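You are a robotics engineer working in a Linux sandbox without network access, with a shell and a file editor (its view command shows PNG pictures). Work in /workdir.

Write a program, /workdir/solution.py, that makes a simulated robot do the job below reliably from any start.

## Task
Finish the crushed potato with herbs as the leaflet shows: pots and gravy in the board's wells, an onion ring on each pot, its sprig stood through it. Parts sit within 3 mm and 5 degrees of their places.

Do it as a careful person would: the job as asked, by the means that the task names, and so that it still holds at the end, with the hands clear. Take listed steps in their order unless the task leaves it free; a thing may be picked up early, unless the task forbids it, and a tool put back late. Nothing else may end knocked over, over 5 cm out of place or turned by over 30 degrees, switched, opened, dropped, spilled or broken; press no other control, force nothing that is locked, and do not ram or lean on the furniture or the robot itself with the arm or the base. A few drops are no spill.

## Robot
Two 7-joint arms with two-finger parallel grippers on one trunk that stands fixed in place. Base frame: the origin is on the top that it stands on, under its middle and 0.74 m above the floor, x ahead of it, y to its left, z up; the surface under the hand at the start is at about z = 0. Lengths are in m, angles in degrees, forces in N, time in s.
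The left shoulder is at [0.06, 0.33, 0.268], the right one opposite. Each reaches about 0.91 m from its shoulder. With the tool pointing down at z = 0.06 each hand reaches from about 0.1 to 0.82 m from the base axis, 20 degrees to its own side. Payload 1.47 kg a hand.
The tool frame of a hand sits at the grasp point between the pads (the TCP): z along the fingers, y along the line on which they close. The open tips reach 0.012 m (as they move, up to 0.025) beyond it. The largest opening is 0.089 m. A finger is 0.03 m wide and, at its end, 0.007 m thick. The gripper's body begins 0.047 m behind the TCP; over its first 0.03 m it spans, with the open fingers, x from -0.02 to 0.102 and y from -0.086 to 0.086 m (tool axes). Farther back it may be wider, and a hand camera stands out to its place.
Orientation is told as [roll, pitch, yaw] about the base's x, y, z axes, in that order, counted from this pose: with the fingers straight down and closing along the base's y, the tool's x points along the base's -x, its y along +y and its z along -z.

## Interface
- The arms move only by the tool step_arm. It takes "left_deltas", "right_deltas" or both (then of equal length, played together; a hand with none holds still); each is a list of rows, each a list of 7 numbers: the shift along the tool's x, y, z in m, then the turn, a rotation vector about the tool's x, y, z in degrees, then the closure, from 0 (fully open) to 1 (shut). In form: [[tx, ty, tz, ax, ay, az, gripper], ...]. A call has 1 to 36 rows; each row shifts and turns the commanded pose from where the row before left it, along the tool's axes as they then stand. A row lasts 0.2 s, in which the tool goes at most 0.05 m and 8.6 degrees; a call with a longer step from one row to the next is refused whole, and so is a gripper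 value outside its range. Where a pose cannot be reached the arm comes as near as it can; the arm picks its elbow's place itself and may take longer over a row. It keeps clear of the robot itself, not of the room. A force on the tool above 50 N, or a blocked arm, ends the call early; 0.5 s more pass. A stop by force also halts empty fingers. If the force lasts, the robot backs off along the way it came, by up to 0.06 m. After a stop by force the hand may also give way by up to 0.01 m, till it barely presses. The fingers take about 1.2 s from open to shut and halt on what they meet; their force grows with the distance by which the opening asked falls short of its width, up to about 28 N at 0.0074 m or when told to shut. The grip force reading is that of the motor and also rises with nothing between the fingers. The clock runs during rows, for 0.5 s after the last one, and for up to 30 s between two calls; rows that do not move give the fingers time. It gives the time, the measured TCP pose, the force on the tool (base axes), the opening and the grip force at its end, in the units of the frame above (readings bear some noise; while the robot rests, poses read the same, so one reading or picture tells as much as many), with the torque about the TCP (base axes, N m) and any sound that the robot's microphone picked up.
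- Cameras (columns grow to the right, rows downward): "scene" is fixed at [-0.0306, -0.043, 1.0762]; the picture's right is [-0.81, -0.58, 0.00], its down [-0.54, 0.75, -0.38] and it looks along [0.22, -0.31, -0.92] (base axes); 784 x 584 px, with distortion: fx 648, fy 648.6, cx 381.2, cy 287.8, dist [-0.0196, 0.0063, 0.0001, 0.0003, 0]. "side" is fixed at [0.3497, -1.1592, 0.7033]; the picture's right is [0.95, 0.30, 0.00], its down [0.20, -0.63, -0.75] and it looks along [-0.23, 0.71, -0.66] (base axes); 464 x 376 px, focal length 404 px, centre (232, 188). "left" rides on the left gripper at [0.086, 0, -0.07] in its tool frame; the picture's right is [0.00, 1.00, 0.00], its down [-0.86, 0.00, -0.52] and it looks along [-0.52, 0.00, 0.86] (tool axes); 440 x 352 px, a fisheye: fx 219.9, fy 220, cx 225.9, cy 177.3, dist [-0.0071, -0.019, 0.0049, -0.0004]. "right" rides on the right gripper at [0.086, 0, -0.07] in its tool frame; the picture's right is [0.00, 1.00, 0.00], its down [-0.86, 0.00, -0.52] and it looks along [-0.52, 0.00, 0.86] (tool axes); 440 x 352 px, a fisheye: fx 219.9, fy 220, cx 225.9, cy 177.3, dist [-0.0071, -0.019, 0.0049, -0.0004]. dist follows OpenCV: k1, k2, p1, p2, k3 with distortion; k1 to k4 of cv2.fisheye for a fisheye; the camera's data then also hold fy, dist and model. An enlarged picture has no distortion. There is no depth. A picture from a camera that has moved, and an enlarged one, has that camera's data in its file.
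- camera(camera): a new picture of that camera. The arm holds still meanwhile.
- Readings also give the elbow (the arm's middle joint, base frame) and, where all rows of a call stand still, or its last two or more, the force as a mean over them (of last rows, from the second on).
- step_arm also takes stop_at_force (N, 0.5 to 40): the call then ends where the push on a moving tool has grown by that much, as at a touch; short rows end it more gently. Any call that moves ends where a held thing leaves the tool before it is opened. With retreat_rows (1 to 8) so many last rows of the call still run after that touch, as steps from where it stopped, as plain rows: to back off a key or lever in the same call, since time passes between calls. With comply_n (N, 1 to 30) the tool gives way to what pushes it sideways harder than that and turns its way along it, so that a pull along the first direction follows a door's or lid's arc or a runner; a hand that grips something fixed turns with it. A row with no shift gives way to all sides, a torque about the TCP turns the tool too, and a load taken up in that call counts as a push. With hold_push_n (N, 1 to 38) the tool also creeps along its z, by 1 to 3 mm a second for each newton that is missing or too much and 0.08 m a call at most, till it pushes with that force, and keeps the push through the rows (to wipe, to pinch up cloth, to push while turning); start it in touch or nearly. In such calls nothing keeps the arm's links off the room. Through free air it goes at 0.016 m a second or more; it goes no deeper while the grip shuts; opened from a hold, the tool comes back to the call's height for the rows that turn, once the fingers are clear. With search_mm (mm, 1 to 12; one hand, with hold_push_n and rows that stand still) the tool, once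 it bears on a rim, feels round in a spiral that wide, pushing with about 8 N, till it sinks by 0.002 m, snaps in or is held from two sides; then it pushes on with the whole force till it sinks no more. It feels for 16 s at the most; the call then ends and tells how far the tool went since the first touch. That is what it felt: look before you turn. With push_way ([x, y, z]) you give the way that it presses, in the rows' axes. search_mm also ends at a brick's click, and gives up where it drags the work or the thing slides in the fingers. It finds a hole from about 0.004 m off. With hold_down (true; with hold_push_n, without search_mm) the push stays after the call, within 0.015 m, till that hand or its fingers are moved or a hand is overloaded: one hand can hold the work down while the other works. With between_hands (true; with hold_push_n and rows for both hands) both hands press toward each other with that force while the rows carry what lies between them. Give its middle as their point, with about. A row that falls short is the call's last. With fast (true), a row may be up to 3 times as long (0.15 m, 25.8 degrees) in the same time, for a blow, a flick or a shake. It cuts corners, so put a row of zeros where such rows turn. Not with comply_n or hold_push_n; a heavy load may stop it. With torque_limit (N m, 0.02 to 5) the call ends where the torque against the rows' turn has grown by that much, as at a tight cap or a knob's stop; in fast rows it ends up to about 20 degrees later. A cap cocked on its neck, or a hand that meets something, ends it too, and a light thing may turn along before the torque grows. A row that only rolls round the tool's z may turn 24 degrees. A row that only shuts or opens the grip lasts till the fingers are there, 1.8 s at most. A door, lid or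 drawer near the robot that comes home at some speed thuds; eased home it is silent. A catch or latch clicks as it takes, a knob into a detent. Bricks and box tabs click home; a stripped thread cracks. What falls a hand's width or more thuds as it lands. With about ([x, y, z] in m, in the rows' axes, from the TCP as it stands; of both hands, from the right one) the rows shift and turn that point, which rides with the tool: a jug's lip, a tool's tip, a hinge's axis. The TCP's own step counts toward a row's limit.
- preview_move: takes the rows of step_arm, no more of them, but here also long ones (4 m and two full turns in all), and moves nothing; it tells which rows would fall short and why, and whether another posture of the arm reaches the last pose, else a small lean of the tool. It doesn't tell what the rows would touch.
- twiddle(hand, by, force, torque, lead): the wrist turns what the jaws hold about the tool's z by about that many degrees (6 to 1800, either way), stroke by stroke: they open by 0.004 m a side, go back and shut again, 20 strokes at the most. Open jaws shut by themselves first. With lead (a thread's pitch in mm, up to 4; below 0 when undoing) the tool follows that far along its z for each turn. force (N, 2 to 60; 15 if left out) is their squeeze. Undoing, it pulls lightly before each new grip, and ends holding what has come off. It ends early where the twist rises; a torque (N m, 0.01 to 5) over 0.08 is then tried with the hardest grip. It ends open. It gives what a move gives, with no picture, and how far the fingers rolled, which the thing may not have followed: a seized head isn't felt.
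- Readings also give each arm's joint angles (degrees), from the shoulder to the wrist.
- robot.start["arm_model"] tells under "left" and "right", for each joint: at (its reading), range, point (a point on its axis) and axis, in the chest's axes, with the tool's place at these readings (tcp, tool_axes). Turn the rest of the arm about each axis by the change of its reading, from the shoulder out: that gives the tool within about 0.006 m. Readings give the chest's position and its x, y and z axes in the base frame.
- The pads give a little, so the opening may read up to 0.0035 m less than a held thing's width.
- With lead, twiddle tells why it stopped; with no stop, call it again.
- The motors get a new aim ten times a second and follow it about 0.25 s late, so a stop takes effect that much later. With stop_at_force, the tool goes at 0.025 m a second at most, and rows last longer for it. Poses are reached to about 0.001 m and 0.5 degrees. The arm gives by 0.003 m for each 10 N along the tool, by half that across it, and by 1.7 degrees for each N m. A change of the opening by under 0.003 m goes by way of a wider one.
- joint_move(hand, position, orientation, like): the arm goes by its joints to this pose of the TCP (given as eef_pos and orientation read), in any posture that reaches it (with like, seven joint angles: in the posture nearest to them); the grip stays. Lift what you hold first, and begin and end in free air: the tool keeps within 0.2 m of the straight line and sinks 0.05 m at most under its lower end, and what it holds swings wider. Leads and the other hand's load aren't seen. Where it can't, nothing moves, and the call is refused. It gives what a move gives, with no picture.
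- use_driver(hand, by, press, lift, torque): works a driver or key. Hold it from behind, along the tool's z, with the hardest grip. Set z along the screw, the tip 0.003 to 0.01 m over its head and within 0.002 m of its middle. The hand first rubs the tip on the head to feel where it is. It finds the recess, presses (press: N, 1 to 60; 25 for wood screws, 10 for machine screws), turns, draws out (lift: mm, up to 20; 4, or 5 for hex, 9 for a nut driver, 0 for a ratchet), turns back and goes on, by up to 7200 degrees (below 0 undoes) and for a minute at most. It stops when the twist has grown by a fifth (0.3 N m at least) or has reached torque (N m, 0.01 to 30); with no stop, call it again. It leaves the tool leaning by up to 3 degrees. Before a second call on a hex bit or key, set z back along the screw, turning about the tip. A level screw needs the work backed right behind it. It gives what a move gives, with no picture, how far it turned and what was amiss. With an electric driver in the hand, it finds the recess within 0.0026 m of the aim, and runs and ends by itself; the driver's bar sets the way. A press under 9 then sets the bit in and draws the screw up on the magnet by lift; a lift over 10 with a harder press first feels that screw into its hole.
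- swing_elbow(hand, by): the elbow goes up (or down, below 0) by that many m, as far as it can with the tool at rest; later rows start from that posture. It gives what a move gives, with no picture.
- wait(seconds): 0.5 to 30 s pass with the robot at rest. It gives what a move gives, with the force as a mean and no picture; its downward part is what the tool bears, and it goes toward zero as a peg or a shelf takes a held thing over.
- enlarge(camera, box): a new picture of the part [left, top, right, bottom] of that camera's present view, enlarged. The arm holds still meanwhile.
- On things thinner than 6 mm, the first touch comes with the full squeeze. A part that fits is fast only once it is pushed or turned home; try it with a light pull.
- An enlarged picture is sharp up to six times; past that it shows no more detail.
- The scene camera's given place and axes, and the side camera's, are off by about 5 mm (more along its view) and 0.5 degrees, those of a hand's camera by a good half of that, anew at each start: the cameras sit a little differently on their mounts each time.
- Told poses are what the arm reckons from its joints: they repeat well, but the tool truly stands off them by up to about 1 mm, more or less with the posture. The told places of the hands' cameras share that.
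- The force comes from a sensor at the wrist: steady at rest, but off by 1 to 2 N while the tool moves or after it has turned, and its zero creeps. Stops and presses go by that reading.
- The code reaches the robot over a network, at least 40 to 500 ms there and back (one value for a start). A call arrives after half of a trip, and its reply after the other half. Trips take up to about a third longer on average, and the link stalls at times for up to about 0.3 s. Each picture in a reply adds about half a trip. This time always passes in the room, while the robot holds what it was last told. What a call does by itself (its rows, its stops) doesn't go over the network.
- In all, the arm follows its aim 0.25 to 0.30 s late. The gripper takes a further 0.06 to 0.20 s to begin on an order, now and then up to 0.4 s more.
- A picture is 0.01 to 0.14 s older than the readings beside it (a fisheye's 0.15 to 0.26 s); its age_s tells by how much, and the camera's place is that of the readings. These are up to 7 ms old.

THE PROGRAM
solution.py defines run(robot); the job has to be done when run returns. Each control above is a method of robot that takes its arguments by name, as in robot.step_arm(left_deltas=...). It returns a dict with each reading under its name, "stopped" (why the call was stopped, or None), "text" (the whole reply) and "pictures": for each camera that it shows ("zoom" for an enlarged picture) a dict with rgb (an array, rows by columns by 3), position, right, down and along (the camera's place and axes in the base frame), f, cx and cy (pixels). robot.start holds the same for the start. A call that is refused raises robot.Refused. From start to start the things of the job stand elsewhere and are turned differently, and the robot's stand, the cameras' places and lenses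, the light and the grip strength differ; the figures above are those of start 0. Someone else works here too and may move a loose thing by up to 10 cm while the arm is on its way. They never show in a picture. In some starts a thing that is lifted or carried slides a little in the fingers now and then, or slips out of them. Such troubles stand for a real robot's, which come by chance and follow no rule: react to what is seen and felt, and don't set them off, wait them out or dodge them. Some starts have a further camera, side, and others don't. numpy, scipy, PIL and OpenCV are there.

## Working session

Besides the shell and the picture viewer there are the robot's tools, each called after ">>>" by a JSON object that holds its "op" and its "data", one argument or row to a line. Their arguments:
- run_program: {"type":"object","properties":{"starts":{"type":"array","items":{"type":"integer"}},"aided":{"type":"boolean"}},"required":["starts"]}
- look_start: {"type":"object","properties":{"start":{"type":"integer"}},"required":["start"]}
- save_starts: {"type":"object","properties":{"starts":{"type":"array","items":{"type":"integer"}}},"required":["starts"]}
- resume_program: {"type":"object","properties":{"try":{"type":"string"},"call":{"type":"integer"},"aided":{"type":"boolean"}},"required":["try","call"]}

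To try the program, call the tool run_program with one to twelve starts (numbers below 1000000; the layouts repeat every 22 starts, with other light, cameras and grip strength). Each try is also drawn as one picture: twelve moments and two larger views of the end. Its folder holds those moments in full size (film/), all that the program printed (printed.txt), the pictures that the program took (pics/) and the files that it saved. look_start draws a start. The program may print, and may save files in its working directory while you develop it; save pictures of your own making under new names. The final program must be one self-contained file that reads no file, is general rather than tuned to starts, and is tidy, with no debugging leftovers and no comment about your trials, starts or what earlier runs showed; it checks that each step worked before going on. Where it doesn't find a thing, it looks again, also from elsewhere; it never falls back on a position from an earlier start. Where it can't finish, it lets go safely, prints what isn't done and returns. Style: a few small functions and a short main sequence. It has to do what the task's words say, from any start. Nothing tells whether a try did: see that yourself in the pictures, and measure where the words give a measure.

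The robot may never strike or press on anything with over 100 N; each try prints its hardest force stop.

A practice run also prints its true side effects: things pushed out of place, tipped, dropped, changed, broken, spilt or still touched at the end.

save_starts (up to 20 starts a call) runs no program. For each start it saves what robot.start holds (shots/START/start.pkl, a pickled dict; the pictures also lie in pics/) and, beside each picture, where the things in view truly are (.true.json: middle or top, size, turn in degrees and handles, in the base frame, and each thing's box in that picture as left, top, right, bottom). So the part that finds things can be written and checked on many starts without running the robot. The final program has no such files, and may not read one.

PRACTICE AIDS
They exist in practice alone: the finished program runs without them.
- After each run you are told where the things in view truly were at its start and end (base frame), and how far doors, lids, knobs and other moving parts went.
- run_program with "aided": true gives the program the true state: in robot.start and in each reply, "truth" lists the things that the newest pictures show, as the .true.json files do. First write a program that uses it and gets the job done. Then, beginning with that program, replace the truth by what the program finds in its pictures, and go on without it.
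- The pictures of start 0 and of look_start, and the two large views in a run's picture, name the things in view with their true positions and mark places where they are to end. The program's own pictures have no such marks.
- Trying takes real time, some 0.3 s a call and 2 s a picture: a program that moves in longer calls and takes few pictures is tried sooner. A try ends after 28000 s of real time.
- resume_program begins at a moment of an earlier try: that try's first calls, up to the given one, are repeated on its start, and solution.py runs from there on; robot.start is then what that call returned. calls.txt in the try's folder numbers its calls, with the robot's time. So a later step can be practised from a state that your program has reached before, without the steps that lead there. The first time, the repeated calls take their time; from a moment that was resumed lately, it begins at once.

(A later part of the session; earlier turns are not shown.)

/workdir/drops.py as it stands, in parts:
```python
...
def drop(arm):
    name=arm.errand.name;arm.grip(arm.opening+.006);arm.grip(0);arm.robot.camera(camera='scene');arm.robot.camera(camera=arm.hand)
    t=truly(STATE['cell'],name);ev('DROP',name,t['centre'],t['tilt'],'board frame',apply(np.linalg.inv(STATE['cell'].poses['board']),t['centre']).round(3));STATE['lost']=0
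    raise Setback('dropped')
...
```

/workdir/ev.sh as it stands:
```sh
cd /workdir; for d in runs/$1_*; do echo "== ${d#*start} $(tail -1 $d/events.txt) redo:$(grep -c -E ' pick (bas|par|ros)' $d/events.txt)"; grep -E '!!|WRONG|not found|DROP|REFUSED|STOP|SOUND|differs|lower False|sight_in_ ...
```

>>> {"op": "run_program", "data": {
  "starts": [96,97,98,99,100,101,102,103],
  "aided": true
}}

```text
start 96: the program ran to its end; ended at 1205 s after 593 calls; force stops 0; side effects: none; picture: runs/034_start96/film.png
truly, at the start (base frame, m): tasting board middle [0.298, -0.347, 0.015], turned -124.0 degrees; red potato pot middle [0.103, 0.082, 0.023], turned -25.0 degrees; onion ring middle [0.402, -0.772, 0.006], turned 172.0 degrees; parsley sprig middle [0.099, -0.631, 0.017], turned -30.0 degrees; black potato pot middle [0.313, 0.035, 0.023], turned -170.0 degrees; onion ring middle [0.211, -0.8, 0.006], turned -117.0 degrees; purple basil sprig middle [0.237, -0.647, 0.022], turned 107.0 degrees; blue potato pot middle [0.406, -0.033, 0.023], turned 113.0 degrees; onion ring middle [0.497, -0.605, 0.006], turned -122.0 degrees; rosemary sprig middle [0.349, -0.574, 0.058], turned -91.0 degrees; gravy pourer middle [0.069, -0.214, 0.03], turned -68.0 degrees; leaflet middle [0.565, -0.308, 0.133], turned -90.0 degrees; garnish slate middle [0.252, -0.647, 0.003], turned -90.0 degrees
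truly, at the end (base frame, m): tasting board middle [0.298, -0.347, 0.015], turned -124.0 degrees; red potato pot middle [0.368, -0.245, 0.041], turned -101.0 degrees; onion ring middle [0.368, -0.244, 0.069], turned -111.0 degrees; parsley sprig middle [0.368, -0.247, 0.079], turned -169.0 degrees; black potato pot middle [0.318, -0.319, 0.041], turned 150.0 degrees; onion ring middle [0.266, -0.392, 0.069], turned 125.0 degrees; purple basil sprig middle [0.317, -0.32, 0.081], turned -123.0 degrees; blue potato pot middle [0.267, -0.392, 0.041], turned 101.0 degrees; onion ring middle [0.318, -0.319, 0.069], turned -53.0 degrees; rosemary sprig middle [0.269, -0.393, 0.09], turned -48.0 degrees; gravy pourer middle [0.218, -0.462, 0.048], turned -123.0 degrees; garnish slate middle [0.252, -0.647, 0.003], turned -90.0 degrees; herb stand middle [0.347, -0.632, 0.014], turned -91.0 degrees

start 97: the program ran to its end; ended at 1293 s after 647 calls; force stops 0; side effects: none; picture: runs/034_start97/film.png
truly, at the start (base frame, m): tasting board middle [0.31, 0.105, 0.015], turned -94.0 degrees; red potato pot middle [0.155, 0.409, 0.023], turned -151.0 degrees; onion ring middle [0.075, -0.167, 0.006], turned -153.0 degrees; parsley sprig middle [0.12, 0.1, 0.017], turned 159.0 degrees; black potato pot middle [0.254, 0.393, 0.023], turned -26.0 degrees; onion ring middle [0.173, -0.029, 0.006], turned -36.0 degrees; purple basil sprig middle [0.307, -0.172, 0.016], turned 16.0 degrees; blue potato pot middle [0.352, 0.425, 0.023], turned -128.0 degrees; onion ring middle [0.451, -0.027, 0.006], turned 164.0 degrees; rosemary sprig middle [0.382, -0.188, 0.058], turned -93.0 degrees; gravy pourer middle [0.229, 0.544, 0.03], turned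 -48.0 degrees; leaflet middle [0.603, 0.04, 0.133], turned -85.0 degrees; herb stand middle [0.378, -0.245, 0.014], turned -93.0 degrees; garnish slate middle [0.252, -0.197, 0.003], turned -90.0 degrees
truly, at the end (base frame, m): tasting board middle [0.31, 0.105, 0.015], turned -94.0 degrees; red potato pot middle [0.318, 0.231, 0.041], turned 132.0 degrees; onion ring middle [0.306, 0.049, 0.069], turned -48.0 degrees; parsley sprig middle [0.049, 0.129, 0.017], turned -21.0 degrees; black potato pot middle [0.312, 0.141, 0.041], turned -70.0 degrees; onion ring middle [0.318, 0.232, 0.069], turned 110.0 degrees; purple basil sprig middle [0.314, 0.139, 0.081], turned 163.0 degrees; blue potato pot middle [0.306, 0.05, 0.041], turned 62.0 degrees; onion ring middle [0.313, 0.141, 0.069], turned -179.0 degrees; rosemary sprig middle [0.132, 0.014, 0.011], turned -30.0 degrees; gravy pourer middle [0.3, -0.034, 0.048], turned -94.0 degrees; sea salt box middle [0.127, -0.685, 0.009], turned -84.0 degrees; gravy stock box middle [0.227, -0.675, 0.009], turned -84.0 degrees; herb rub tin middle [0.327, -0.68, 0.009], turned -90.0 degrees; post sleeve middle [0.402, 0.898, 0.101], turned -90.0 degrees

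start 98: the program ran to its end; ended at 1056 s after 493 calls; force stops 0; side effects: none; picture: runs/034_start98/film.png
truly, at the start (base frame, m): tasting board middle [0.331, 0.106, 0.015], turned 91.0 degrees; red potato pot middle [0.305, 0.478, 0.023], turned -125.0 degrees; onion ring middle [0.097, -0.032, 0.006], turned -140.0 degrees; parsley sprig middle [0.398, -0.332, 0.017], turned 34.0 degrees; black potato pot middle [0.459, 0.377, 0.023], turned 0.0 degrees; onion ring middle [0.154, -0.351, 0.006], turned -104.0 degrees; purple basil sprig middle [0.153, 0.084, 0.016], turned 8.0 degrees; blue potato pot middle [0.248, 0.353, 0.023], turned 118.0 degrees; onion ring middle [0.252, -0.177, 0.012], turned 94.0 degrees; rosemary sprig middle [0.358, -0.143, 0.058], turned -90.0 degrees; gravy pourer middle [0.072, 0.215, 0.03], turned 134.0 degrees; leaflet middle [0.542, 0.056, 0.133], turned -99.0 degrees; herb stand middle [0.357, -0.2, 0.014], turned -90.0 degrees; garnish slate middle [0.265, -0.204, 0.003], turned -87.0 degrees
truly, at the end (base frame, m): tasting board middle [0.33, 0.106, 0.015], turned 91.0 degrees; red potato pot middle [0.333, -0.018, 0.041], turned -73.0 degrees; onion ring middle [0.097, -0.032, 0.006], turned -140.0 degrees; parsley sprig middle [0.398, -0.332, 0.017], turned 34.0 degrees; black potato pot middle [0.331, 0.071, 0.041], turned -41.0 degrees; onion ring middle [0.154, -0.351, 0.006], turned -104.0 degrees; purple basil sprig middle [0.153, 0.084, 0.016], turned 8.0 degrees; blue potato pot middle [0.328, 0.162, 0.041], turned 46.0 degrees; onion ring middle [0.252, -0.177, 0.012], turned 94.0 degrees; rosemary sprig middle [0.358, -0.143, 0.058], turned -90.0 degrees; gravy pourer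 middle [0.165, 0.183, 0.023], turned 112.0 degrees; sea salt box middle [0.127, -0.685, 0.009], turned -84.0 degrees; gravy stock box middle [0.227, -0.675, 0.009], turned -84.0 degrees; herb rub tin middle [0.327, -0.68, 0.009], turned -90.0 degrees; post sleeve middle [0.402, 0.898, 0.101], turned -90.0 degrees

start 99: the program ran to its end; ended at 1519 s after 734 calls; force stops 0; side effects: none; picture: runs/034_start99/film.png
truly, at the start (base frame, m): tasting board middle [0.282, 0.17, 0.015], turned -90.0 degrees; red potato pot middle [0.295, 0.421, 0.023], turned -40.0 degrees; onion ring middle [0.395, -0.331, 0.006], turned 61.0 degrees; parsley sprig middle [0.407, 0.031, 0.017], turned 151.0 degrees; black potato pot middle [0.165, 0.286, 0.023], turned -1.0 degrees; onion ring middle [0.108, -0.113, 0.006], turned -170.0 degrees; purple basil sprig middle [0.504, -0.132, 0.016], turned 24.0 degrees; blue potato pot middle [0.111, 0.204, 0.023], turned 57.0 degrees; onion ring middle [0.245, -0.185, 0.012], turned 91.0 degrees; rosemary sprig middle [0.36, -0.12, 0.058], turned -98.0 degrees; gravy pourer middle [0.401, 0.3, 0.03], turned 99.0 degrees; leaflet middle [0.591, 0.227, 0.133], turned -80.0 degrees; herb stand middle [0.352, -0.176, 0.014], turned -97.0 degrees; garnish slate middle [0.238, -0.161, 0.003], turned -101.0 degrees; herb rub tin middle [0.327, -0.63, 0.009], turned -90.0 degrees
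truly, at the end (base frame, m): tasting board middle [0.282, 0.17, 0.015], turned -90.0 degrees; red potato pot middle [0.282, 0.295, 0.041], turned -85.0 degrees; onion ring middle [0.281, 0.296, 0.069], turned 143.0 degrees; parsley sprig middle [0.283, 0.293, 0.079], turned -10.0 degrees; black potato pot middle [0.281, 0.204, 0.041], turned -4.0 degrees; onion ring middle [0.282, 0.114, 0.069], turned -171.0 degrees; purple basil sprig middle [0.279, 0.202, 0.081], turned 165.0 degrees; blue potato pot middle [0.282, 0.115, 0.041], turned 52.0 degrees; onion ring middle [0.28, 0.205, 0.069], turned 153.0 degrees; rosemary sprig middle [0.281, 0.113, 0.09], turned -121.0 degrees; gravy pourer middle [0.283, 0.03, 0.048], turned -89.0 degrees; sea salt box middle [0.127, -0.635, 0.009], turned -84.0 degrees; gravy stock box middle [0.227, -0.625, 0.009], turned -84.0 degrees; herb rub tin middle [0.327, -0.63, 0.009], turned -90.0 degrees

start 100: the program ran to its end; ended at 635 s after 326 calls; force stops 0; side effects: none; picture: runs/034_start100/film.png
truly, at the start (base frame, m): tasting board middle [0.288, -0.039, 0.015], turned -108.0 degrees; red potato pot middle [0.357, 0.216, 0.023], turned 7.0 degrees; onion ring middle [0.166, -0.476, 0.011], turned -20.0 degrees; parsley sprig middle [-0.019, -0.443, 0.017], turned -175.0 degrees; black potato pot middle [0.098, 0.005, 0.023], turned 70.0 degrees; onion ring middle [0.451, -0.55, 0.006], turned -103.0 degrees; purple basil sprig middle [0.31, -0.594, 0.016], turned -24.0 degrees; blue potato pot middle [0.09, -0.172, 0.023], turned 43.0 degrees; onion ring middle [0.038, -0.576, 0.006], turned -89.0 degrees; rosemary sprig middle [0.345, -0.372, 0.058], turned -101.0 degrees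; gravy pourer middle [0.226, 0.226, 0.03], turned 20.0 degrees; leaflet middle [0.55, -0.263, 0.133], turned -87.0 degrees; garnish slate middle [0.207, -0.538, 0.003], turned -90.0 degrees; sea salt box middle [0.077, -0.985, 0.009], turned -84.0 degrees; gravy stock box middle [0.177, -0.975, 0.009], turned -84.0 degrees; herb rub tin middle [0.277, -0.98, 0.009], turned -90.0 degrees
truly, at the end (base frame, m): tasting board middle [0.288, -0.039, 0.015], turned -108.0 degrees; red potato pot middle [0.327, 0.08, 0.041], turned 1.0 degrees; onion ring middle [0.31, 0.036, 0.047], turned -17.0 degrees; parsley sprig middle [-0.019, -0.443, 0.017], turned -175.0 degrees; black potato pot middle [0.3, -0.005, 0.041], turned 96.0 degrees; onion ring middle [0.451, -0.55, 0.006], turned -103.0 degrees; purple basil sprig middle [0.31, -0.594, 0.016], turned -24.0 degrees; blue potato pot middle [0.27, -0.091, 0.041], turned 4.0 degrees; onion ring middle [0.038, -0.576, 0.006], turned -89.0 degrees; rosemary sprig middle [0.345, -0.372, 0.058], turned -101.0 degrees; gravy pourer middle [0.245, -0.171, 0.048], turned -107.0 degrees; skewer middle [0.354, 0.723, 0.081], turned -90.0 degrees; sea salt box middle [0.077, -0.985, 0.009], turned -84.0 degrees; post sleeve middle [0.352, 0.598, 0.101], turned -90.0 degrees; gravy stock box middle [0.177, -0.975, 0.009], turned -84.0 degrees; garnish slate middle [0.207, -0.538, 0.003], turned -90.0 degrees

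start 101: the program ran to its end; ended at 964 s after 414 calls; force stops 0; side effects: none; picture: runs/034_start101/film.png
truly, at the start (base frame, m): tasting board middle [0.309, 0.063, 0.015], turned -98.0 degrees; red potato pot middle [0.275, 0.461, 0.023], turned 1.0 degrees; onion ring middle [0.259, -0.413, 0.006], turned -103.0 degrees; parsley sprig middle [0.501, -0.157, 0.017], turned 92.0 degrees; black potato pot middle [0.163, 0.16, 0.023], turned 174.0 degrees; onion ring middle [0.07, -0.077, 0.006], turned 113.0 degrees; purple basil sprig middle [0.416, -0.379, 0.016], turned 126.0 degrees; blue potato pot middle [0.401, 0.493, 0.023], turned 19.0 degrees; onion ring middle [0.172, -0.324, 0.006], turned 108.0 degrees; rosemary sprig middle [0.35, -0.184, 0.058], turned -88.0 degrees; gravy pourer middle [0.363, 0.381, 0.03], turned -147.0 degrees; leaflet middle [0.579, 0.11, 0.133], turned -93.0 degrees; herb stand middle [0.352, -0.241, 0.014], turned -88.0 degrees; garnish slate middle [0.252, -0.247, 0.003], turned -90.0 degrees
truly, at the end (base frame, m): tasting board middle [0.309, 0.063, 0.015], turned -98.0 degrees; red potato pot middle [0.328, 0.186, 0.041], turned -39.0 degrees; onion ring middle [0.317, 0.147, 0.048], turned -6.0 degrees; parsley sprig middle [0.501, -0.157, 0.017], turned 92.0 degrees; black potato pot middle [0.314, 0.097, 0.041], turned 165.0 degrees; onion ring middle [0.314, 0.098, 0.069], turned 139.0 degrees; purple basil sprig middle [0.416, -0.379, 0.016], turned 126.0 degrees; blue potato pot middle [0.302, 0.01, 0.041], turned -58.0 degrees; onion ring middle [0.329, 0.187, 0.069], turned 100.0 degrees; rosemary sprig middle [0.35, -0.184, 0.058], turned -88.0 degrees; gravy pourer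 middle [0.29, -0.076, 0.048], turned -98.0 degrees; sea salt box middle [0.127, -0.735, 0.009], turned -84.0 degrees; gravy stock box middle [0.227, -0.725, 0.009], turned -84.0 degrees; herb rub tin middle [0.327, -0.73, 0.009], turned -90.0 degrees; post sleeve middle [0.402, 0.848, 0.101], turned -90.0 degrees; skewer middle [0.404, 0.893, 0.081], turned -90.0 degrees

start 102: the program ran to its end; ended at 1141 s after 537 calls; force stops 0; side effects: none; picture: runs/034_start102/film.png
truly, at the start (base frame, m): tasting board middle [0.272, -0.229, 0.015], turned -92.0 degrees; red potato pot middle [0.421, -0.166, 0.023], turned -145.0 degrees; onion ring middle [0.407, -0.343, 0.006], turned -169.0 degrees; parsley sprig middle [0.099, -0.5, 0.017], turned 71.0 degrees; black potato pot middle [0.448, 0.052, 0.023], turned -3.0 degrees; onion ring middle [0.156, -0.21, 0.006], turned -11.0 degrees; purple basil sprig middle [0.123, -0.595, 0.016], turned -25.0 degrees; blue potato pot middle [0.137, -0.057, 0.023], turned -158.0 degrees; onion ring middle [0.252, -0.508, 0.012], turned -120.0 degrees; rosemary sprig middle [0.435, -0.49, 0.058], turned -90.0 degrees; gravy pourer middle [0.231, 0.062, 0.03], turned 100.0 degrees; leaflet middle [0.602, -0.25, 0.133], turned -97.0 degrees; garnish slate middle [0.252, -0.547, 0.003], turned -90.0 degrees; sea salt box middle [0.127, -1.035, 0.009], turned -84.0 degrees; gravy stock box middle [0.227, -1.025, 0.009], turned -84.0 degrees
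truly, at the end (base frame, m): tasting board middle [0.272, -0.228, 0.015], turned -92.0 degrees; red potato pot middle [0.275, -0.102, 0.041], turned 2.0 degrees; onion ring middle [0.275, -0.194, 0.069], turned -84.0 degrees; parsley sprig middle [0.099, -0.5, 0.017], turned 71.0 degrees; black potato pot middle [0.274, -0.193, 0.041], turned -42.0 degrees; onion ring middle [0.275, -0.104, 0.069], turned -114.0 degrees; purple basil sprig middle [0.123, -0.595, 0.016], turned -25.0 degrees; blue potato pot middle [0.271, -0.283, 0.041], turned 146.0 degrees; onion ring middle [0.275, -0.242, 0.048], turned 44.0 degrees; rosemary sprig middle [0.435, -0.49, 0.058], turned -90.0 degrees; gravy pourer middle [0.267, -0.369, 0.048], turned -91.0 degrees; steel cross middle [0.274, 0.675, 0.009], turned -82.0 degrees; skewer middle [0.404, 0.713, 0.081], turned -90.0 degrees; sea salt box middle [0.127, -1.035, 0.009], turned -84.0 degrees; skewer middle [0.404, 0.673, 0.081], turned -90.0 degrees; garnish slate middle [0.252, -0.547, 0.003], turned -90.0 degrees

start 103: the program ran to its end; ended at 653 s after 283 calls; force stops 0; side effects: none; picture: runs/034_start103/film.png
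truly, at the start (base frame, m): tasting board middle [0.281, 0.01, 0.015], turned -91.0 degrees; red potato pot middle [0.46, 0.441, 0.023], turned 19.0 degrees; onion ring middle [0.438, -0.279, 0.006], turned 63.0 degrees; parsley sprig middle [0.146, -0.147, 0.017], turned -100.0 degrees; black potato pot middle [0.534, 0.265, 0.023], turned 108.0 degrees; onion ring middle [0.062, -0.166, 0.006], turned -42.0 degrees; purple basil sprig middle [0.288, -0.374, 0.022], turned -35.0 degrees; blue potato pot middle [0.223, 0.277, 0.023], turned 148.0 degrees; onion ring middle [0.389, -0.176, 0.006], turned -10.0 degrees; rosemary sprig middle [0.358, -0.243, 0.058], turned -90.0 degrees; gravy pourer middle [0.42, 0.201, 0.03], turned 68.0 degrees; herb stand middle [0.357, -0.3, 0.014], turned -90.0 degrees; leaflet middle [0.598, -0.009, 0.133], turned -99.0 degrees; garnish slate middle [0.252, -0.297, 0.003], turned -90.0 degrees
truly, at the end (base frame, m): tasting board middle [0.281, 0.01, 0.015], turned -91.0 degrees; red potato pot middle [0.393, 0.37, 0.023], turned -36.0 degrees; onion ring middle [0.438, -0.279, 0.006], turned 63.0 degrees; parsley sprig middle [0.146, -0.147, 0.017], turned -100.0 degrees; black potato pot middle [0.426, 0.536, 0.028], turned 100.0 degrees; onion ring middle [0.062, -0.166, 0.006], turned -42.0 degrees; purple basil sprig middle [0.288, -0.374, 0.022], turned -35.0 degrees; blue potato pot middle [0.28, -0.045, 0.041], turned 176.0 degrees; onion ring middle [0.389, -0.176, 0.006], turned -10.0 degrees; rosemary sprig middle [0.358, -0.243, 0.058], turned -90.0 degrees; gravy pourer middle [0.42, 0.201, 0.03], turned 68.0 degrees; sea salt box middle [0.127, -0.785, 0.009], turned -84.0 degrees; gravy stock box middle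 [0.227, -0.775, 0.009], turned -84.0 degrees; post sleeve middle [0.402, 0.798, 0.101], turned -90.0 degrees; herb rub tin middle [0.327, -0.78, 0.009], turned -90.0 degrees; steel cross middle [0.274, 0.925, 0.009], turned -82.0 degrees
```

```bash
cd /workdir; python judge.py 034; bash ev.sh 034 125 | grep -v -E 'SOUND|find_all \[\] WRONG \[(parsley|basil) off [12]. tilt 90 z 1.( (parsley|basil) off [12]. tilt 90 z 1.)?\]' | sed 's/cpu [0-9]*//; s/board frame//'
```

```text
034_start100 FAIL ['ring', 'parsley sprig', 'ring', 'purple basil sprig', 'ring', 'rosemary sprig'] ring 52.0 sprig 630.1/90 | ring 47.6 sprig 592.7/90 | ring 135.0 sprig 292.5/1 | yaw 1
034_start101 FAIL ['parsley sprig', 'purple basil sprig', 'ring', 'rosemary sprig'] ring 1.4 sprig 389.1/90 | ring 1.0 sprig 491.1/90 | ring 88.8 sprig 202.3/1 | yaw 0
034_start102 FAIL ['parsley sprig', 'purple basil sprig', 'ring', 'rosemary sprig'] ring 2.0 sprig 439.6/90 | ring 1.4 sprig 434.3/90 | ring 46.2 sprig 266.0/1 | yaw 1
034_start103 FAIL ['red potato pot', 'ring', 'parsley sprig', 'black potato pot', 'ring', 'purple basil sprig', 'ring', 'rosemary sprig', 'gravy pourer', 'yaw'] ring 549.6 sprig 576.3/90 | ring 715.7 sprig 922.3/90 | ring 181.7 sprig 215.1/1 | yaw 159
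034_start96 ok ring 1.0 sprig 2.0/3 | ring 0.0 sprig 1.4/2 | ring 1.0 sprig 2.3/2 | yaw 1
034_start97 FAIL ['parsley sprig', 'blue potato pot', 'rosemary sprig'] ring 1.0 sprig 294.3/90 | ring 1.0 sprig 2.8/4 | ring 1.0 sprig 194.3/90 | yaw 0
034_start98 FAIL ['ring', 'parsley sprig', 'ring', 'purple basil sprig', 'ring', 'rosemary sprig', 'gravy pourer', 'yaw'] ring 187.3 sprig 326.6/90 | ring 263.3 sprig 189.9/90 | ring 308.2 sprig 308.1/1 | yaw 21
034_start99 ok ring 1.4 sprig 2.2/2 | ring 1.4 sprig 2.8/3 | ring 1.0 sprig 2.3/2 | yaw 1
== 100   634 Not done: first ring second ring third ring basil parsley rosemary redo:0
  315 DROP first ring [0.038 -0.576 0.006] 0  [ 0.589 -0.072 0.008]
  315  !! put dropped
  358 find_all [third ring] WRONG [basil off 18 tilt 90 z 16] 
  404 find_all [third ring] WRONG [parsley off 18 tilt 90 z 17 basil off 17 tilt 90 z 16] 
  404 Setback: not found: third ring
  456 find_all [third ring] WRONG [parsley off 18 tilt 90 z 17 basil off 15 tilt 90 z 16] 
  502 find_all [third ring] WRONG [parsley off 18 tilt 90 z 17 basil off 19 tilt 90 z 16] 
  502 Setback: not found: third ring
  558 find_all [third ring] WRONG [parsley off 18 tilt 90 z 17] 
  609 find_all [third ring] WRONG [parsley off 26 tilt 90 z 17 basil off 19 tilt 90 z 16] 
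  609 Setback: not found: third ring
== 101   963 Not done: third ring basil parsley rosemary redo:0
  373 DROP first ring [0.172 -0.324 0.006] 0  [ 0.402 -0.082 0.006]
  373  !! put dropped
  425 find_all [] WRONG [third ring off 12 tilt 116 z 48] 
  545 DROP second ring [0.263 0.061 0.036] 0  [ 0.008 -0.046 0.036]
  545  !! put dropped
  595 find_all [] WRONG [third ring off 14 tilt 116 z 48] 
  689  !! pick the third ring has been moved
  797 find_all [] WRONG [third ring off 13 tilt 116 z 48] 
  856  !! pick the third ring has been moved
  905 find_all [] WRONG [third ring off 13 tilt 116 z 48] 
  953  !! pick the third ring has been moved
== 102  1140 Not done: third ring basil parsley rosemary redo:0
  100 DROP red pot [0.275 -0.098 0.05] 72  [-0.13 -0. 0.051]
  100  !! put dropped
  501 DROP first ring [0.305 -0.157 0.04] 13  [-0.072 0.032 0.04 ]
  501  !! put dropped
  654 DROP second ring [0.275 -0.242 0.048] 116  [0.014 0.003 0.048]
  654  !! put dropped
  748 Setback: not found: third ring
  852 find_all [] WRONG [third ring off 13 tilt 116 z 48] 
  973  !! pick the fingers did not get the third ring
 1062 find_all [] WRONG [third ring off 13 tilt 116 z 48] 
 1130  !! pick the third ring has been moved
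== 103   652 Not done: red pot black pot blue pot gravy first ring second ring third ring basil parsley rosemary redo:0
  115 DROP red pot [0.393 0.37 0.023] 180  [-0.36 0.108 0.025]
  115  !! put dropped
  217 find_all [] WRONG [red pot off 177 tilt 180 z 23 black pot off 555 tilt 0 z 23] 
  371  !! inspect the black pot is not where it was
  427 find_all [] WRONG [red pot off 259 tilt 180 z 23] 
  481  STOP 480.6 stopped in row 2 left hand: the held thing left the tool; the commanded pose is now the measured one
  481  !! lower stopped in row 2 left hand: the held thing left the tool; the commanded pose is now the measured one
  481  !! put stopped in row 2 left hand: the held thing left the tool; the commanded pose is now the measured one
  527 find_all [red pot] WRONG [black pot off 596 tilt 90 z 28] 
  583 find_all [] WRONG [red pot off 431 tilt 180 z 23 black pot off 573 tilt 90 z 28] 
  643  STOP 642.8 stopped in row 4 right hand: the held thing left the tool; the commanded pose is now the measured one
  643  !! pick the blue pot has slipped
== 96  1205 All parts sit in their places. redo:5
  302 DROP first ring [0.402 -0.772 0.006] 0  [0.292 0.325 0.006]
  302  !! put dropped
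  714  !! pick the rosemary has been moved
  803 DROP rosemary [0.342 -0.454 0.011] 90  [0.063 0.096 0.011]
  803  !! put dropped
  898 REFUSED joint_move it found no way there; nothing moved {hand: right position: array[ 0.526 -0.757 0.237] orientation: 
== 97  1293 Not done: parsley rosemary redo:4
  198 DROP blue pot [0.133 0.252 0.028] 90  [-0.135 -0.186 0.029]
  198  !! put dropped
  318 REFUSED joint_move it found no way there; nothing moved {hand: left position: array[ 0.378 -0.208 0.238] orientation: a
  328 sight_in_hand False_ at [0.308 0.05 0.089] lean 0 | err [-1.1 -0.7 0.1] tilt 179.0 share 0.42 
  345 sight_in_hand False_ at [0.308 0.05 0.089] lean 0 | err [-1.1 -0.7 0.1] tilt 179.0 share 0.33 
  359 sight_in_hand False_ at [0.308 0.05 0.089] lean 0 | err [-1.1 -0.7 0.1] tilt 179.0 share 0.35 
  548 DROP first ring [0.075 -0.167 0.006] 0  [ 0.287 -0.216 0.007]
  548  !! put dropped
  592 find_all [] WRONG [parsley off 31 tilt 90 z 17] 
  812 lower False 25.0 
  830 lower False 26.7 
  848 lower False 33.8 
  849  !! put the rosemary does not go down into its place
  903 find_all [] WRONG [parsley off 34 tilt 90 z 17 rosemary off 169 tilt 1 z 117] 
 1061 lower False 25.3 
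 1079 lower False 25.0 
 1096 lower False 24.9 
 1098  !! put the rosemary does not go down into its place
 1167 find_all [] WRONG [parsley off 34 tilt 90 z 17] 
 1223 sight_in_hand False at [0.308 0.05 0.109] lean 0 | err [0.7 0.4 1.2] tilt 0.0 share nan 
 1240 lower False 25.1 
 1254 lower False 25.2 
 1256  !! put the rosemary does not go down into its place
== 98  1055 Not done: gravy first ring second ring third ring basil parsley rosemary redo:0
  106 DROP red pot [0.332 0.064 0.047] 17  [-0.042 0.002 0.048]
  106  !! put dropped
  211  STOP 210.8 stopped in row 4 right hand: the held thing left the tool; the commanded pose is now the measured one
  211  !! pick the red pot has slipped
  332 lower False 6.6 
  405 DROP black pot [0.346 0.105 0.053] 0  [-0.002 -0.015 0.054]
  405  !! put dropped
  542 lower False 5.9 
  618 DROP gravy [0.165 0.183 0.023] 90  [0.08 0.164 0.025]
  618  !! put dropped
  704 find_all [] WRONG [gravy off 202 tilt 90 z 23] 
  743  !! inspect the gravy is not where it was
  848 find_all [] WRONG [gravy off 225 tilt 90 z 23] 
  876  !! inspect the gravy is not where it was
  934 find_all [gravy] WRONG [parsley off 16 tilt 90 z 17] 
  986 find_all [] WRONG [gravy off 847 tilt 90 z 23] 
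 1023  !! inspect the gravy is not where it was
== 99  1519 All parts sit in their places. redo:8
  203 DROP blue pot [0.246 0.118 0.053] 0  [ 0.052 -0.035 0.053]
  203  !! put dropped
  315  !! inspect the gravy is not where it was
  552 DROP second ring [0.245 -0.185 0.012] 0  [ 0.355 -0.038 0.013]
  552  !! put dropped
  907 DROP parsley [0.379 0.12 0.024] 108  [0.05 0.098 0.022]
  907  !! put dropped
 1009 DROP rosemary [0.363 0.042 0.011] 90  [0.128 0.082 0.011]
 1009  !! put dropped
```

```bash
cd /workdir && cat mk.sh && wc -l src/*.py && cat src/a_geom.py src/b_kin.py src/c_things.py
```

```text
cd /workdir
if [ "$1" = final ]; then cat src/*.py > solution.py; else cat src/*.py devtruth.py spy.py dev.py $1 > solution.py; fi
python -c "import solution" && python -m pyflakes solution.py 2>/dev/null | head; echo built
  108 src/a_geom.py
   85 src/b_kin.py
  105 src/c_things.py
   41 src/d_view.py
  102 src/e_fit.py
   88 src/f_arm.py
  293 src/g_plan.py
  134 src/h_look.py
  222 src/i_survey.py
  201 src/j_job.py
 1379 total
"""Plate the potato tasting board: pots, gravy, onion rings, then the sprigs.

Lengths are in metres, angles in degrees, poses are 4 x 4 matrices in the base frame.
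"""
from contextlib import suppress
from copy import copy
from dataclasses import dataclass, replace
from functools import cached_property
from operator import attrgetter, itemgetter

import cv2
import numpy as np
from scipy.ndimage import map_coordinates
from scipy.sparse.csgraph import shortest_path
from scipy.spatial.distance import cdist
from scipy.spatial.transform import Rotation

X, Y, Z = np.eye(3)


class Setback(Exception):
    """A step did not work out; the robot has to look again."""


# ---------------------------------------------------------------- geometry

def turn(axis, degrees):
    """Rotation about axis 0, 1 or 2; a stack of them for an array of angles."""
    a, i, j = np.radians(degrees), (axis + 1) % 3, (axis + 2) % 3
    T = np.tile(np.eye(4), np.shape(a) + (1, 1))
    T[..., i, i] = T[..., j, j] = np.cos(a)
    T[..., j, i], T[..., i, j] = np.sin(a), -np.sin(a)
    return T


def shift(vector):
    T = np.eye(4)
    T[:3, 3] = vector
    return T


def twist(rotvec):
    T = np.eye(4)
    T[:3, :3] = Rotation.from_rotvec(rotvec, degrees=True).as_matrix()
    return T


def spin(T):
    return Rotation.from_matrix(T[:3, :3]).as_rotvec(degrees=True)


def between(a, b):
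    """Pose b as seen from pose a."""
    return np.linalg.inv(a) @ b


def apply(T, points):
    """Move points by a pose; a fourth column (a ball's radius) is kept."""
    points = np.array(points, float)
    points[..., :3] = points[..., :3] @ T[:3, :3].T + T[:3, 3]
    return points


def norm(v):
    return np.sqrt(np.einsum("...i,...i", v, v))


def unit(v):
    return v / (norm(v)[..., None] + 1e-12)


def wrap(degrees):
    return (degrees + 180) % 360 - 180


def bearing(v):
    return np.degrees(np.arctan2(v[..., 1], v[..., 0]))


def lean(T):
    return np.degrees(np.arccos(np.clip(T[2, 2], -1, 1)))


def pointed(T, axis):
    """The pose turned the shortest way so that its z lies along the axis."""
    pivot = np.cross(T[:3, 2], axis)
    angle = np.degrees(np.arctan2(norm(pivot), T[:3, 2] @ axis))
    return T @ twist(T[:3, :3].T @ unit(pivot) * angle)


def lattice(*axes):
    return np.stack(np.meshgrid(*axes, indexing="ij"), -1).reshape(-1, len(axes)).astype(float)


def circle(radius, z, n=72):
    a = np.linspace(-np.pi, np.pi, n, endpoint=False)
    return np.stack([radius * np.cos(a), radius * np.sin(a), z + 0 * a], 1)


def balls(points, radius):
    return np.c_[points, np.full(len(points), radius)]


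def gap(a, b):
    """Smallest distance between two sets of balls."""
    return ((cdist(a[:, :3], b[:, :3]) - b[:, 3]).min(1) - a[:, 3]).min()


# ---------------------------------------------------------------- the robot's build

UPPER_ARM, FOREARM, WRIST = np.array([[.0525, 0, .293], [-.0775, 0, .3425], [-.076, 0, .2468]])
LOWEST = np.array([-175, -80, -175, -3, -175, -95, -175])
HIGHEST = np.array([175, 118, 175, 181, 175, 178, 175])
PARKED = np.array([-90., -10, 0, 110, 0, 80, 0])
OPEN = .089
MOUNT = shift([.0863, 0, -.0704]) @ turn(1, -31.14) @ turn(2, 90)
FARTHEST = .68  # how far ahead the arms may go: the top ends at a wall
TRUNK = np.r_[balls(lattice([0], [0], [.02, .06]), .05),
              balls(lattice([-.03, 0, .03, .055], [-.012, .012], [.105]), .024),
              balls(lattice([-.07], [0], np.arange(0, 1, .04)), .04),
              balls(lattice([.06], [-.33, .33], np.arange(0, .2, .03)), .052),
              balls(lattice([.06], [-.33, .33], [-.025]), .072)]
KEEP_OUT = balls(lattice([.06], [-.33, .33], np.linspace(.05, .2, 6)), np.tile([.086] * 3 + [.072] * 3, 2))


def attitude(heading, tilt):
    """Fingers down, the camera's side toward the heading, then tipped so that the camera rises."""
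    return turn(2, heading) @ turn(1, -tilt) @ turn(0, 180)


def fingertip(opening):
    """How far the tips reach beyond the TCP at this opening."""
    return np.interp(opening, [0, .02, .036, .058, .075, OPEN], [.0245, .025, .0245, .0217, .0175, .012])


def hand_balls(opening):
    y, tip = opening / 2 + .004, fingertip(opening)
    return np.r_[balls(lattice([-.011, 0, .011], [-y, y], tip - np.array([.004, .016, .028])), .004),
                 balls(lattice([0], [-y - .006, y + .006], [tip - .045]), .016),
                 balls(lattice([0], [-y - .017, y + .017], [tip - .07, tip - .09]), .021),
                 balls(lattice([0], [-.035, 0, .035], [-.09]), .03),
                 balls(lattice([0], [-.012, .012], [-.12, -.15]), .042),
                 balls(lattice([-.04], [-.012, .012], [-.102, -.125]), .02),
                 balls(np.linspace(MOUNT[:3, 3] - .006 * Z, [.04, 0, -.125], 4), [.024, .012, .012, .012])]


def shoulder(side):
    return np.array([.06, .33 * side, .268])


def forward(side, joints):
    """The tool's pose and balls round the links. side is 1 for left, -1 for right."""
    q = joints * np.resize([-side, 1], 7)
    housing = shift(shoulder(side)) @ turn(2, q[0]) @ turn(1, q[1])
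    upper = housing @ turn(2, q[2])
    fore = upper @ shift(UPPER_ARM) @ turn(1, q[3])
    wrist = fore @ shift(FOREARM) @ turn(2, q[4]) @ turn(1, q[5])
    links = np.r_[apply(housing, [[0, .07, 0, .068], [0, .065, .06, .062], [0, .055, .115, .06]]),
                  apply(upper, [[0, 0, 0, .085], [0, 0, .1, .08], [0, 0, .2, .06]]),
                  apply(fore, [[0, 0, 0, .09], [-.06, 0, .06, .075], [-.0775, 0, .13, .055],
                               [-.0775, 0, .2, .05], [-.0775, 0, .27, .065], [-.0775, 0, .3425, .075]]),
                  apply(wrist, [[-.076, 0, z, .045] for z in (-.01, .03, .07)])]
    return wrist @ shift(WRIST) @ turn(2, q[6] + 180), links


def postures(side, tool):
    """Joint angles that give this tool pose, solved for a fan of last-joint angles."""
    q7, branch = lattice(np.arange(-135, 136, 3), [1, -1]).T
    wrist = tool @ turn(2, 180 - q7) @ shift(-WRIST)
    d = np.einsum("nji,nj->ni", wrist[:, :3, :3], wrist[:, :3, 3] - shoulder(side))
    a, b = norm(UPPER_ARM), norm(FOREARM)
    with np.errstate(invalid="ignore"):
        q4 = np.degrees(np.arccos(UPPER_ARM @ FOREARM / (a * b))
                        + np.arccos(((d * d).sum(1) - a * a - b * b) / (2 * a * b)))
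        v = turn(1, -q4)[:, :3, :3] @ UPPER_ARM + FOREARM
        q6 = wrap(np.degrees(branch * np.arccos(v[:, 2] / norm(d[:, ::2]))) - bearing(d[:, ::-2]))
    q5 = wrap(bearing(v) - bearing(np.einsum("nij,nj->ni", turn(1, q6)[:, :3, :3], d)))
    R = wrist @ turn(1, -q6) @ turn(2, -q5) @ turn(1, -q4)
    s = -np.sign(R[:, 2, :1])
    q1, q3 = bearing(s * R[:, :2, 2]), bearing(s * R[:, 2, :2] * [-1, 1])
    q2 = s[:, 0] * np.degrees(np.arccos(np.clip(R[:, 2, 2], -1, 1)))
    q = np.stack([q1, q2, q3, q4, q5, q6, q7], 1) * np.resize([-side, 1], 7)
    return q[((q > LOWEST + 4) & (q < HIGHEST - 4)).all(1)]


def strain(q):
    """How awkward postures are: twisted, near a joint's end, stretched out or low in the elbow."""
    room = np.minimum(q - LOWEST, HIGHEST - q)
    return (((q[..., ::2] / [150, 60, 110, 130]) ** 2).sum(-1)
            + (np.maximum(0, 1.5 - room / 12) ** 2).sum(-1) + np.maximum(0, 3 - q[..., 3] / 22) ** 2
            + np.maximum(0, abs(q[..., 1]) / 20 - 3) ** 2)


# ---------------------------------------------------------------- the things of the job

@dataclass(eq=False)
class Kind:
    """A sort of thing. Its origin is the middle of its foot, its z points up when it stands."""
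    body: np.ndarray          # balls that fill it
    edges: list = ()          # its outline, see edge()
    width: float = 0          # between the pads
    hold: float = 0           # height at which it is held
    below: float = 0          # how far the fingers may reach under that point
    sunk: float = 0           # how deep it stands in a hole
    keyed: bool = False       # its turn about z matters
    rough: float = .0002      # how far its outline strays from the model
    stretch: float = .004     # and by what share its size does

    @property
    def height(self):
        return self.body[:, 2:].sum(1).max()


def edge(points, out, radius=0, facing=(-.71, .71)):
    """Points along a corner that looks toward out, rounded with the radius about them.

    It shows where the cosine between out and the way to the eye lies within facing:
    by default, where it is part of the silhouette.
    """
    return np.c_[points, unit(np.gradient(points, axis=0)), unit(out + 0 * points),
                 np.tile([radius, *facing], (len(points), 1))]


def hoop(points, outward, upward, *rest):
    return edge(points, outward * unit(points - points.mean(0)) + upward * Z, *rest)


def tube(radius, low, high, n):
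    return np.vstack([edge(lattice([0], [0], np.linspace(low, high, n)), out, radius) for out in (X, Y, -X, -Y)])


def lip(radius):
    points = circle(radius, .0598, 90)
    return points + unit(points * [1, 1, 0]) * .0038 * np.exp(-((bearing(points)[:, None] + 90) / 17.5) ** 2)


def block(length, width, height, feet=0, holes=(), r=.008):
    x, y = (np.linspace(r - s / 2, s / 2 - r, int(s / .015)) for s in (length, width))
    corners = np.array([[1, 1, 2], [-1, 1, 2], [-1, -1, 2], [1, -1, 2]]) * [length, width, height] / 2
    sides = [(np.linspace(a, b, 20), unit((a + b) * [1, 1, 0])) for a, b in zip(corners, np.roll(corners, 1, 0))]
    edges = [edge(p, out + Z, *SHARP) for p, out in sides]
    edges += [edge(p - (height - feet) * Z, out - Z) for p, out in sides]
    edges += [hoop(circle(radius, height) + at * X, -1, 1, *SHARP) for at, radius in holes]
    brim = np.vstack([np.linspace(p[0], p[-1], int(norm(p[0] - p[-1]) / .007)) - .002 * (out + Z) for p, out in sides])
    body = np.r_[balls(lattice(x, y, [height - r]), r), balls(brim, .003)]
    return Kind(body, edges, keyed=True, rough=.0004, stretch=.002)


def drum(radius, heights, r):
    return balls(np.vstack([circle(radius - r, z, 10) for z in heights]), r)


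def sprig(length, stalk, r, width):
    body = np.r_[balls(lattice([0], [0], np.arange(.003, stalk, .006)), .003),
                 balls(lattice([0], [0], np.linspace(stalk + .012, length - .012, 4)), width / 2)]
    return Kind(body, [tube(r, .002, .046, 80), hoop(circle(r - .0005, .0005, 24), 1, -1, .0005)],
                width, stalk + .017, .012, .037, rough=.00015)


SHARP = 0, (-.7, 1)
BORE, PLAY = .02, .0012  # depth of the hole in the potato, and the room round a stem in it
SLOPE = np.radians(1.8)  # the lean at which a sprig is left resting in it
WELLS = (-.125, -.035, .055, .14)
BOARD = block(.36, .12, .03, .006, zip(WELLS, (.0295, .0295, .0295, .0238)))
STAND, SLATE = block(.17, .05, .028), block(.2, .075, .005)
LEAFLET = Kind(apply(turn(0, 60), balls(lattice(np.linspace(-.21, .21, 18), np.linspace(0, .3, 13), [-.01]), .02)))
POT = Kind(drum(.028, [.01, .023, .036], .009),
           [hoop(circle(.0266, .0443), 1, 1, .0012), hoop(circle(.0265, .0443), -1, 1, .0012),
            hoop(circle(.0259, .0435, 48), -1, 1, 0, (.8, 1)), hoop(circle(.0269, .0024, 48), 1, -1, .001),
            tube(.0278, .01, .04, 8)], .055, .031, .013, .012)
POURER = Kind(drum(.023, [.01, .03, .05], .009),
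              [hoop(lip(.0183), -1, 1, *SHARP), hoop(lip(.0206), 1, 1, *SHARP),
               hoop(circle(.0214, .0027, 48), 1, -1, .001), tube(.0232, .018, .034, 8)], .044, .031, .013, .012, True)
RING = Kind(drum(.018, [.006], .006),
            [hoop(circle(.0154, .009), 1, 1, .0032), hoop(circle(.0137, .0092), -1, 1, .0032),
             hoop(circle(.0154, .0028), 1, -1, .0032), hoop(circle(.0135, .0032, 36), -1, -1, .0032, (-.7, -.3))],
            .036, .006, .0048, rough=.0004, stretch=.025)
PARSLEY, BASIL, ROSEMARY = SPRIGS = (sprig(.082, .048, .00173, .034), sprig(.086, .048, .00177, .033),
                                     sprig(.103, .06, .0016, .023))
FINGERS = Kind(None, [edge(np.linspace(a, b, n) * [1, side, 1], Z, 0, (-1, 1)) for side in (1, -1) for a, b, n in [
    ([.014, .047, .012], [.014, .0505, .012], 10), ([.012, .0458, .012], [-.014, .0458, .012], 20),
    ([-.016, .0458, .01], [-.016, .0458, -.018], 20), ([.014, .0525, .01], [.014, .0525, 0], 10)]], stretch=0)

# Each part's step in the leaflet, its kind, what it goes on, and its place there.
PARTS = {"red pot": (2, POT, "board", [WELLS[0], 0, .018]),
         "black pot": (2, POT, "board", [WELLS[1], 0, .018]),
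         "blue pot": (2, POT, "board", [WELLS[2], 0, .018]),
         "gravy": (3, POURER, "board", [WELLS[3], 0, .018]),
         "first ring": (4, RING, "red pot", [0, 0, .045]),
         "second ring": (4, RING, "black pot", [0, 0, .045]),
         "third ring": (4, RING, "blue pot", [0, 0, .045]),
         "basil": (5, BASIL, "black pot", [0, 0, .02]),
         "parsley": (5, PARSLEY, "red pot", [0, 0, .02]),
         "rosemary": (5, ROSEMARY, "blue pot", [0, 0, .02])}
STEP, KINDS, BASE, SEAT = (dict(zip(PARTS, column)) for column in zip(*PARTS.values()))
POTS, RINGS = ([name for name in PARTS if KINDS[name] is kind] for kind in (POT, RING))
KINDS.update(board=BOARD, stand=STAND, slate=SLATE, leaflet=LEAFLET)
```

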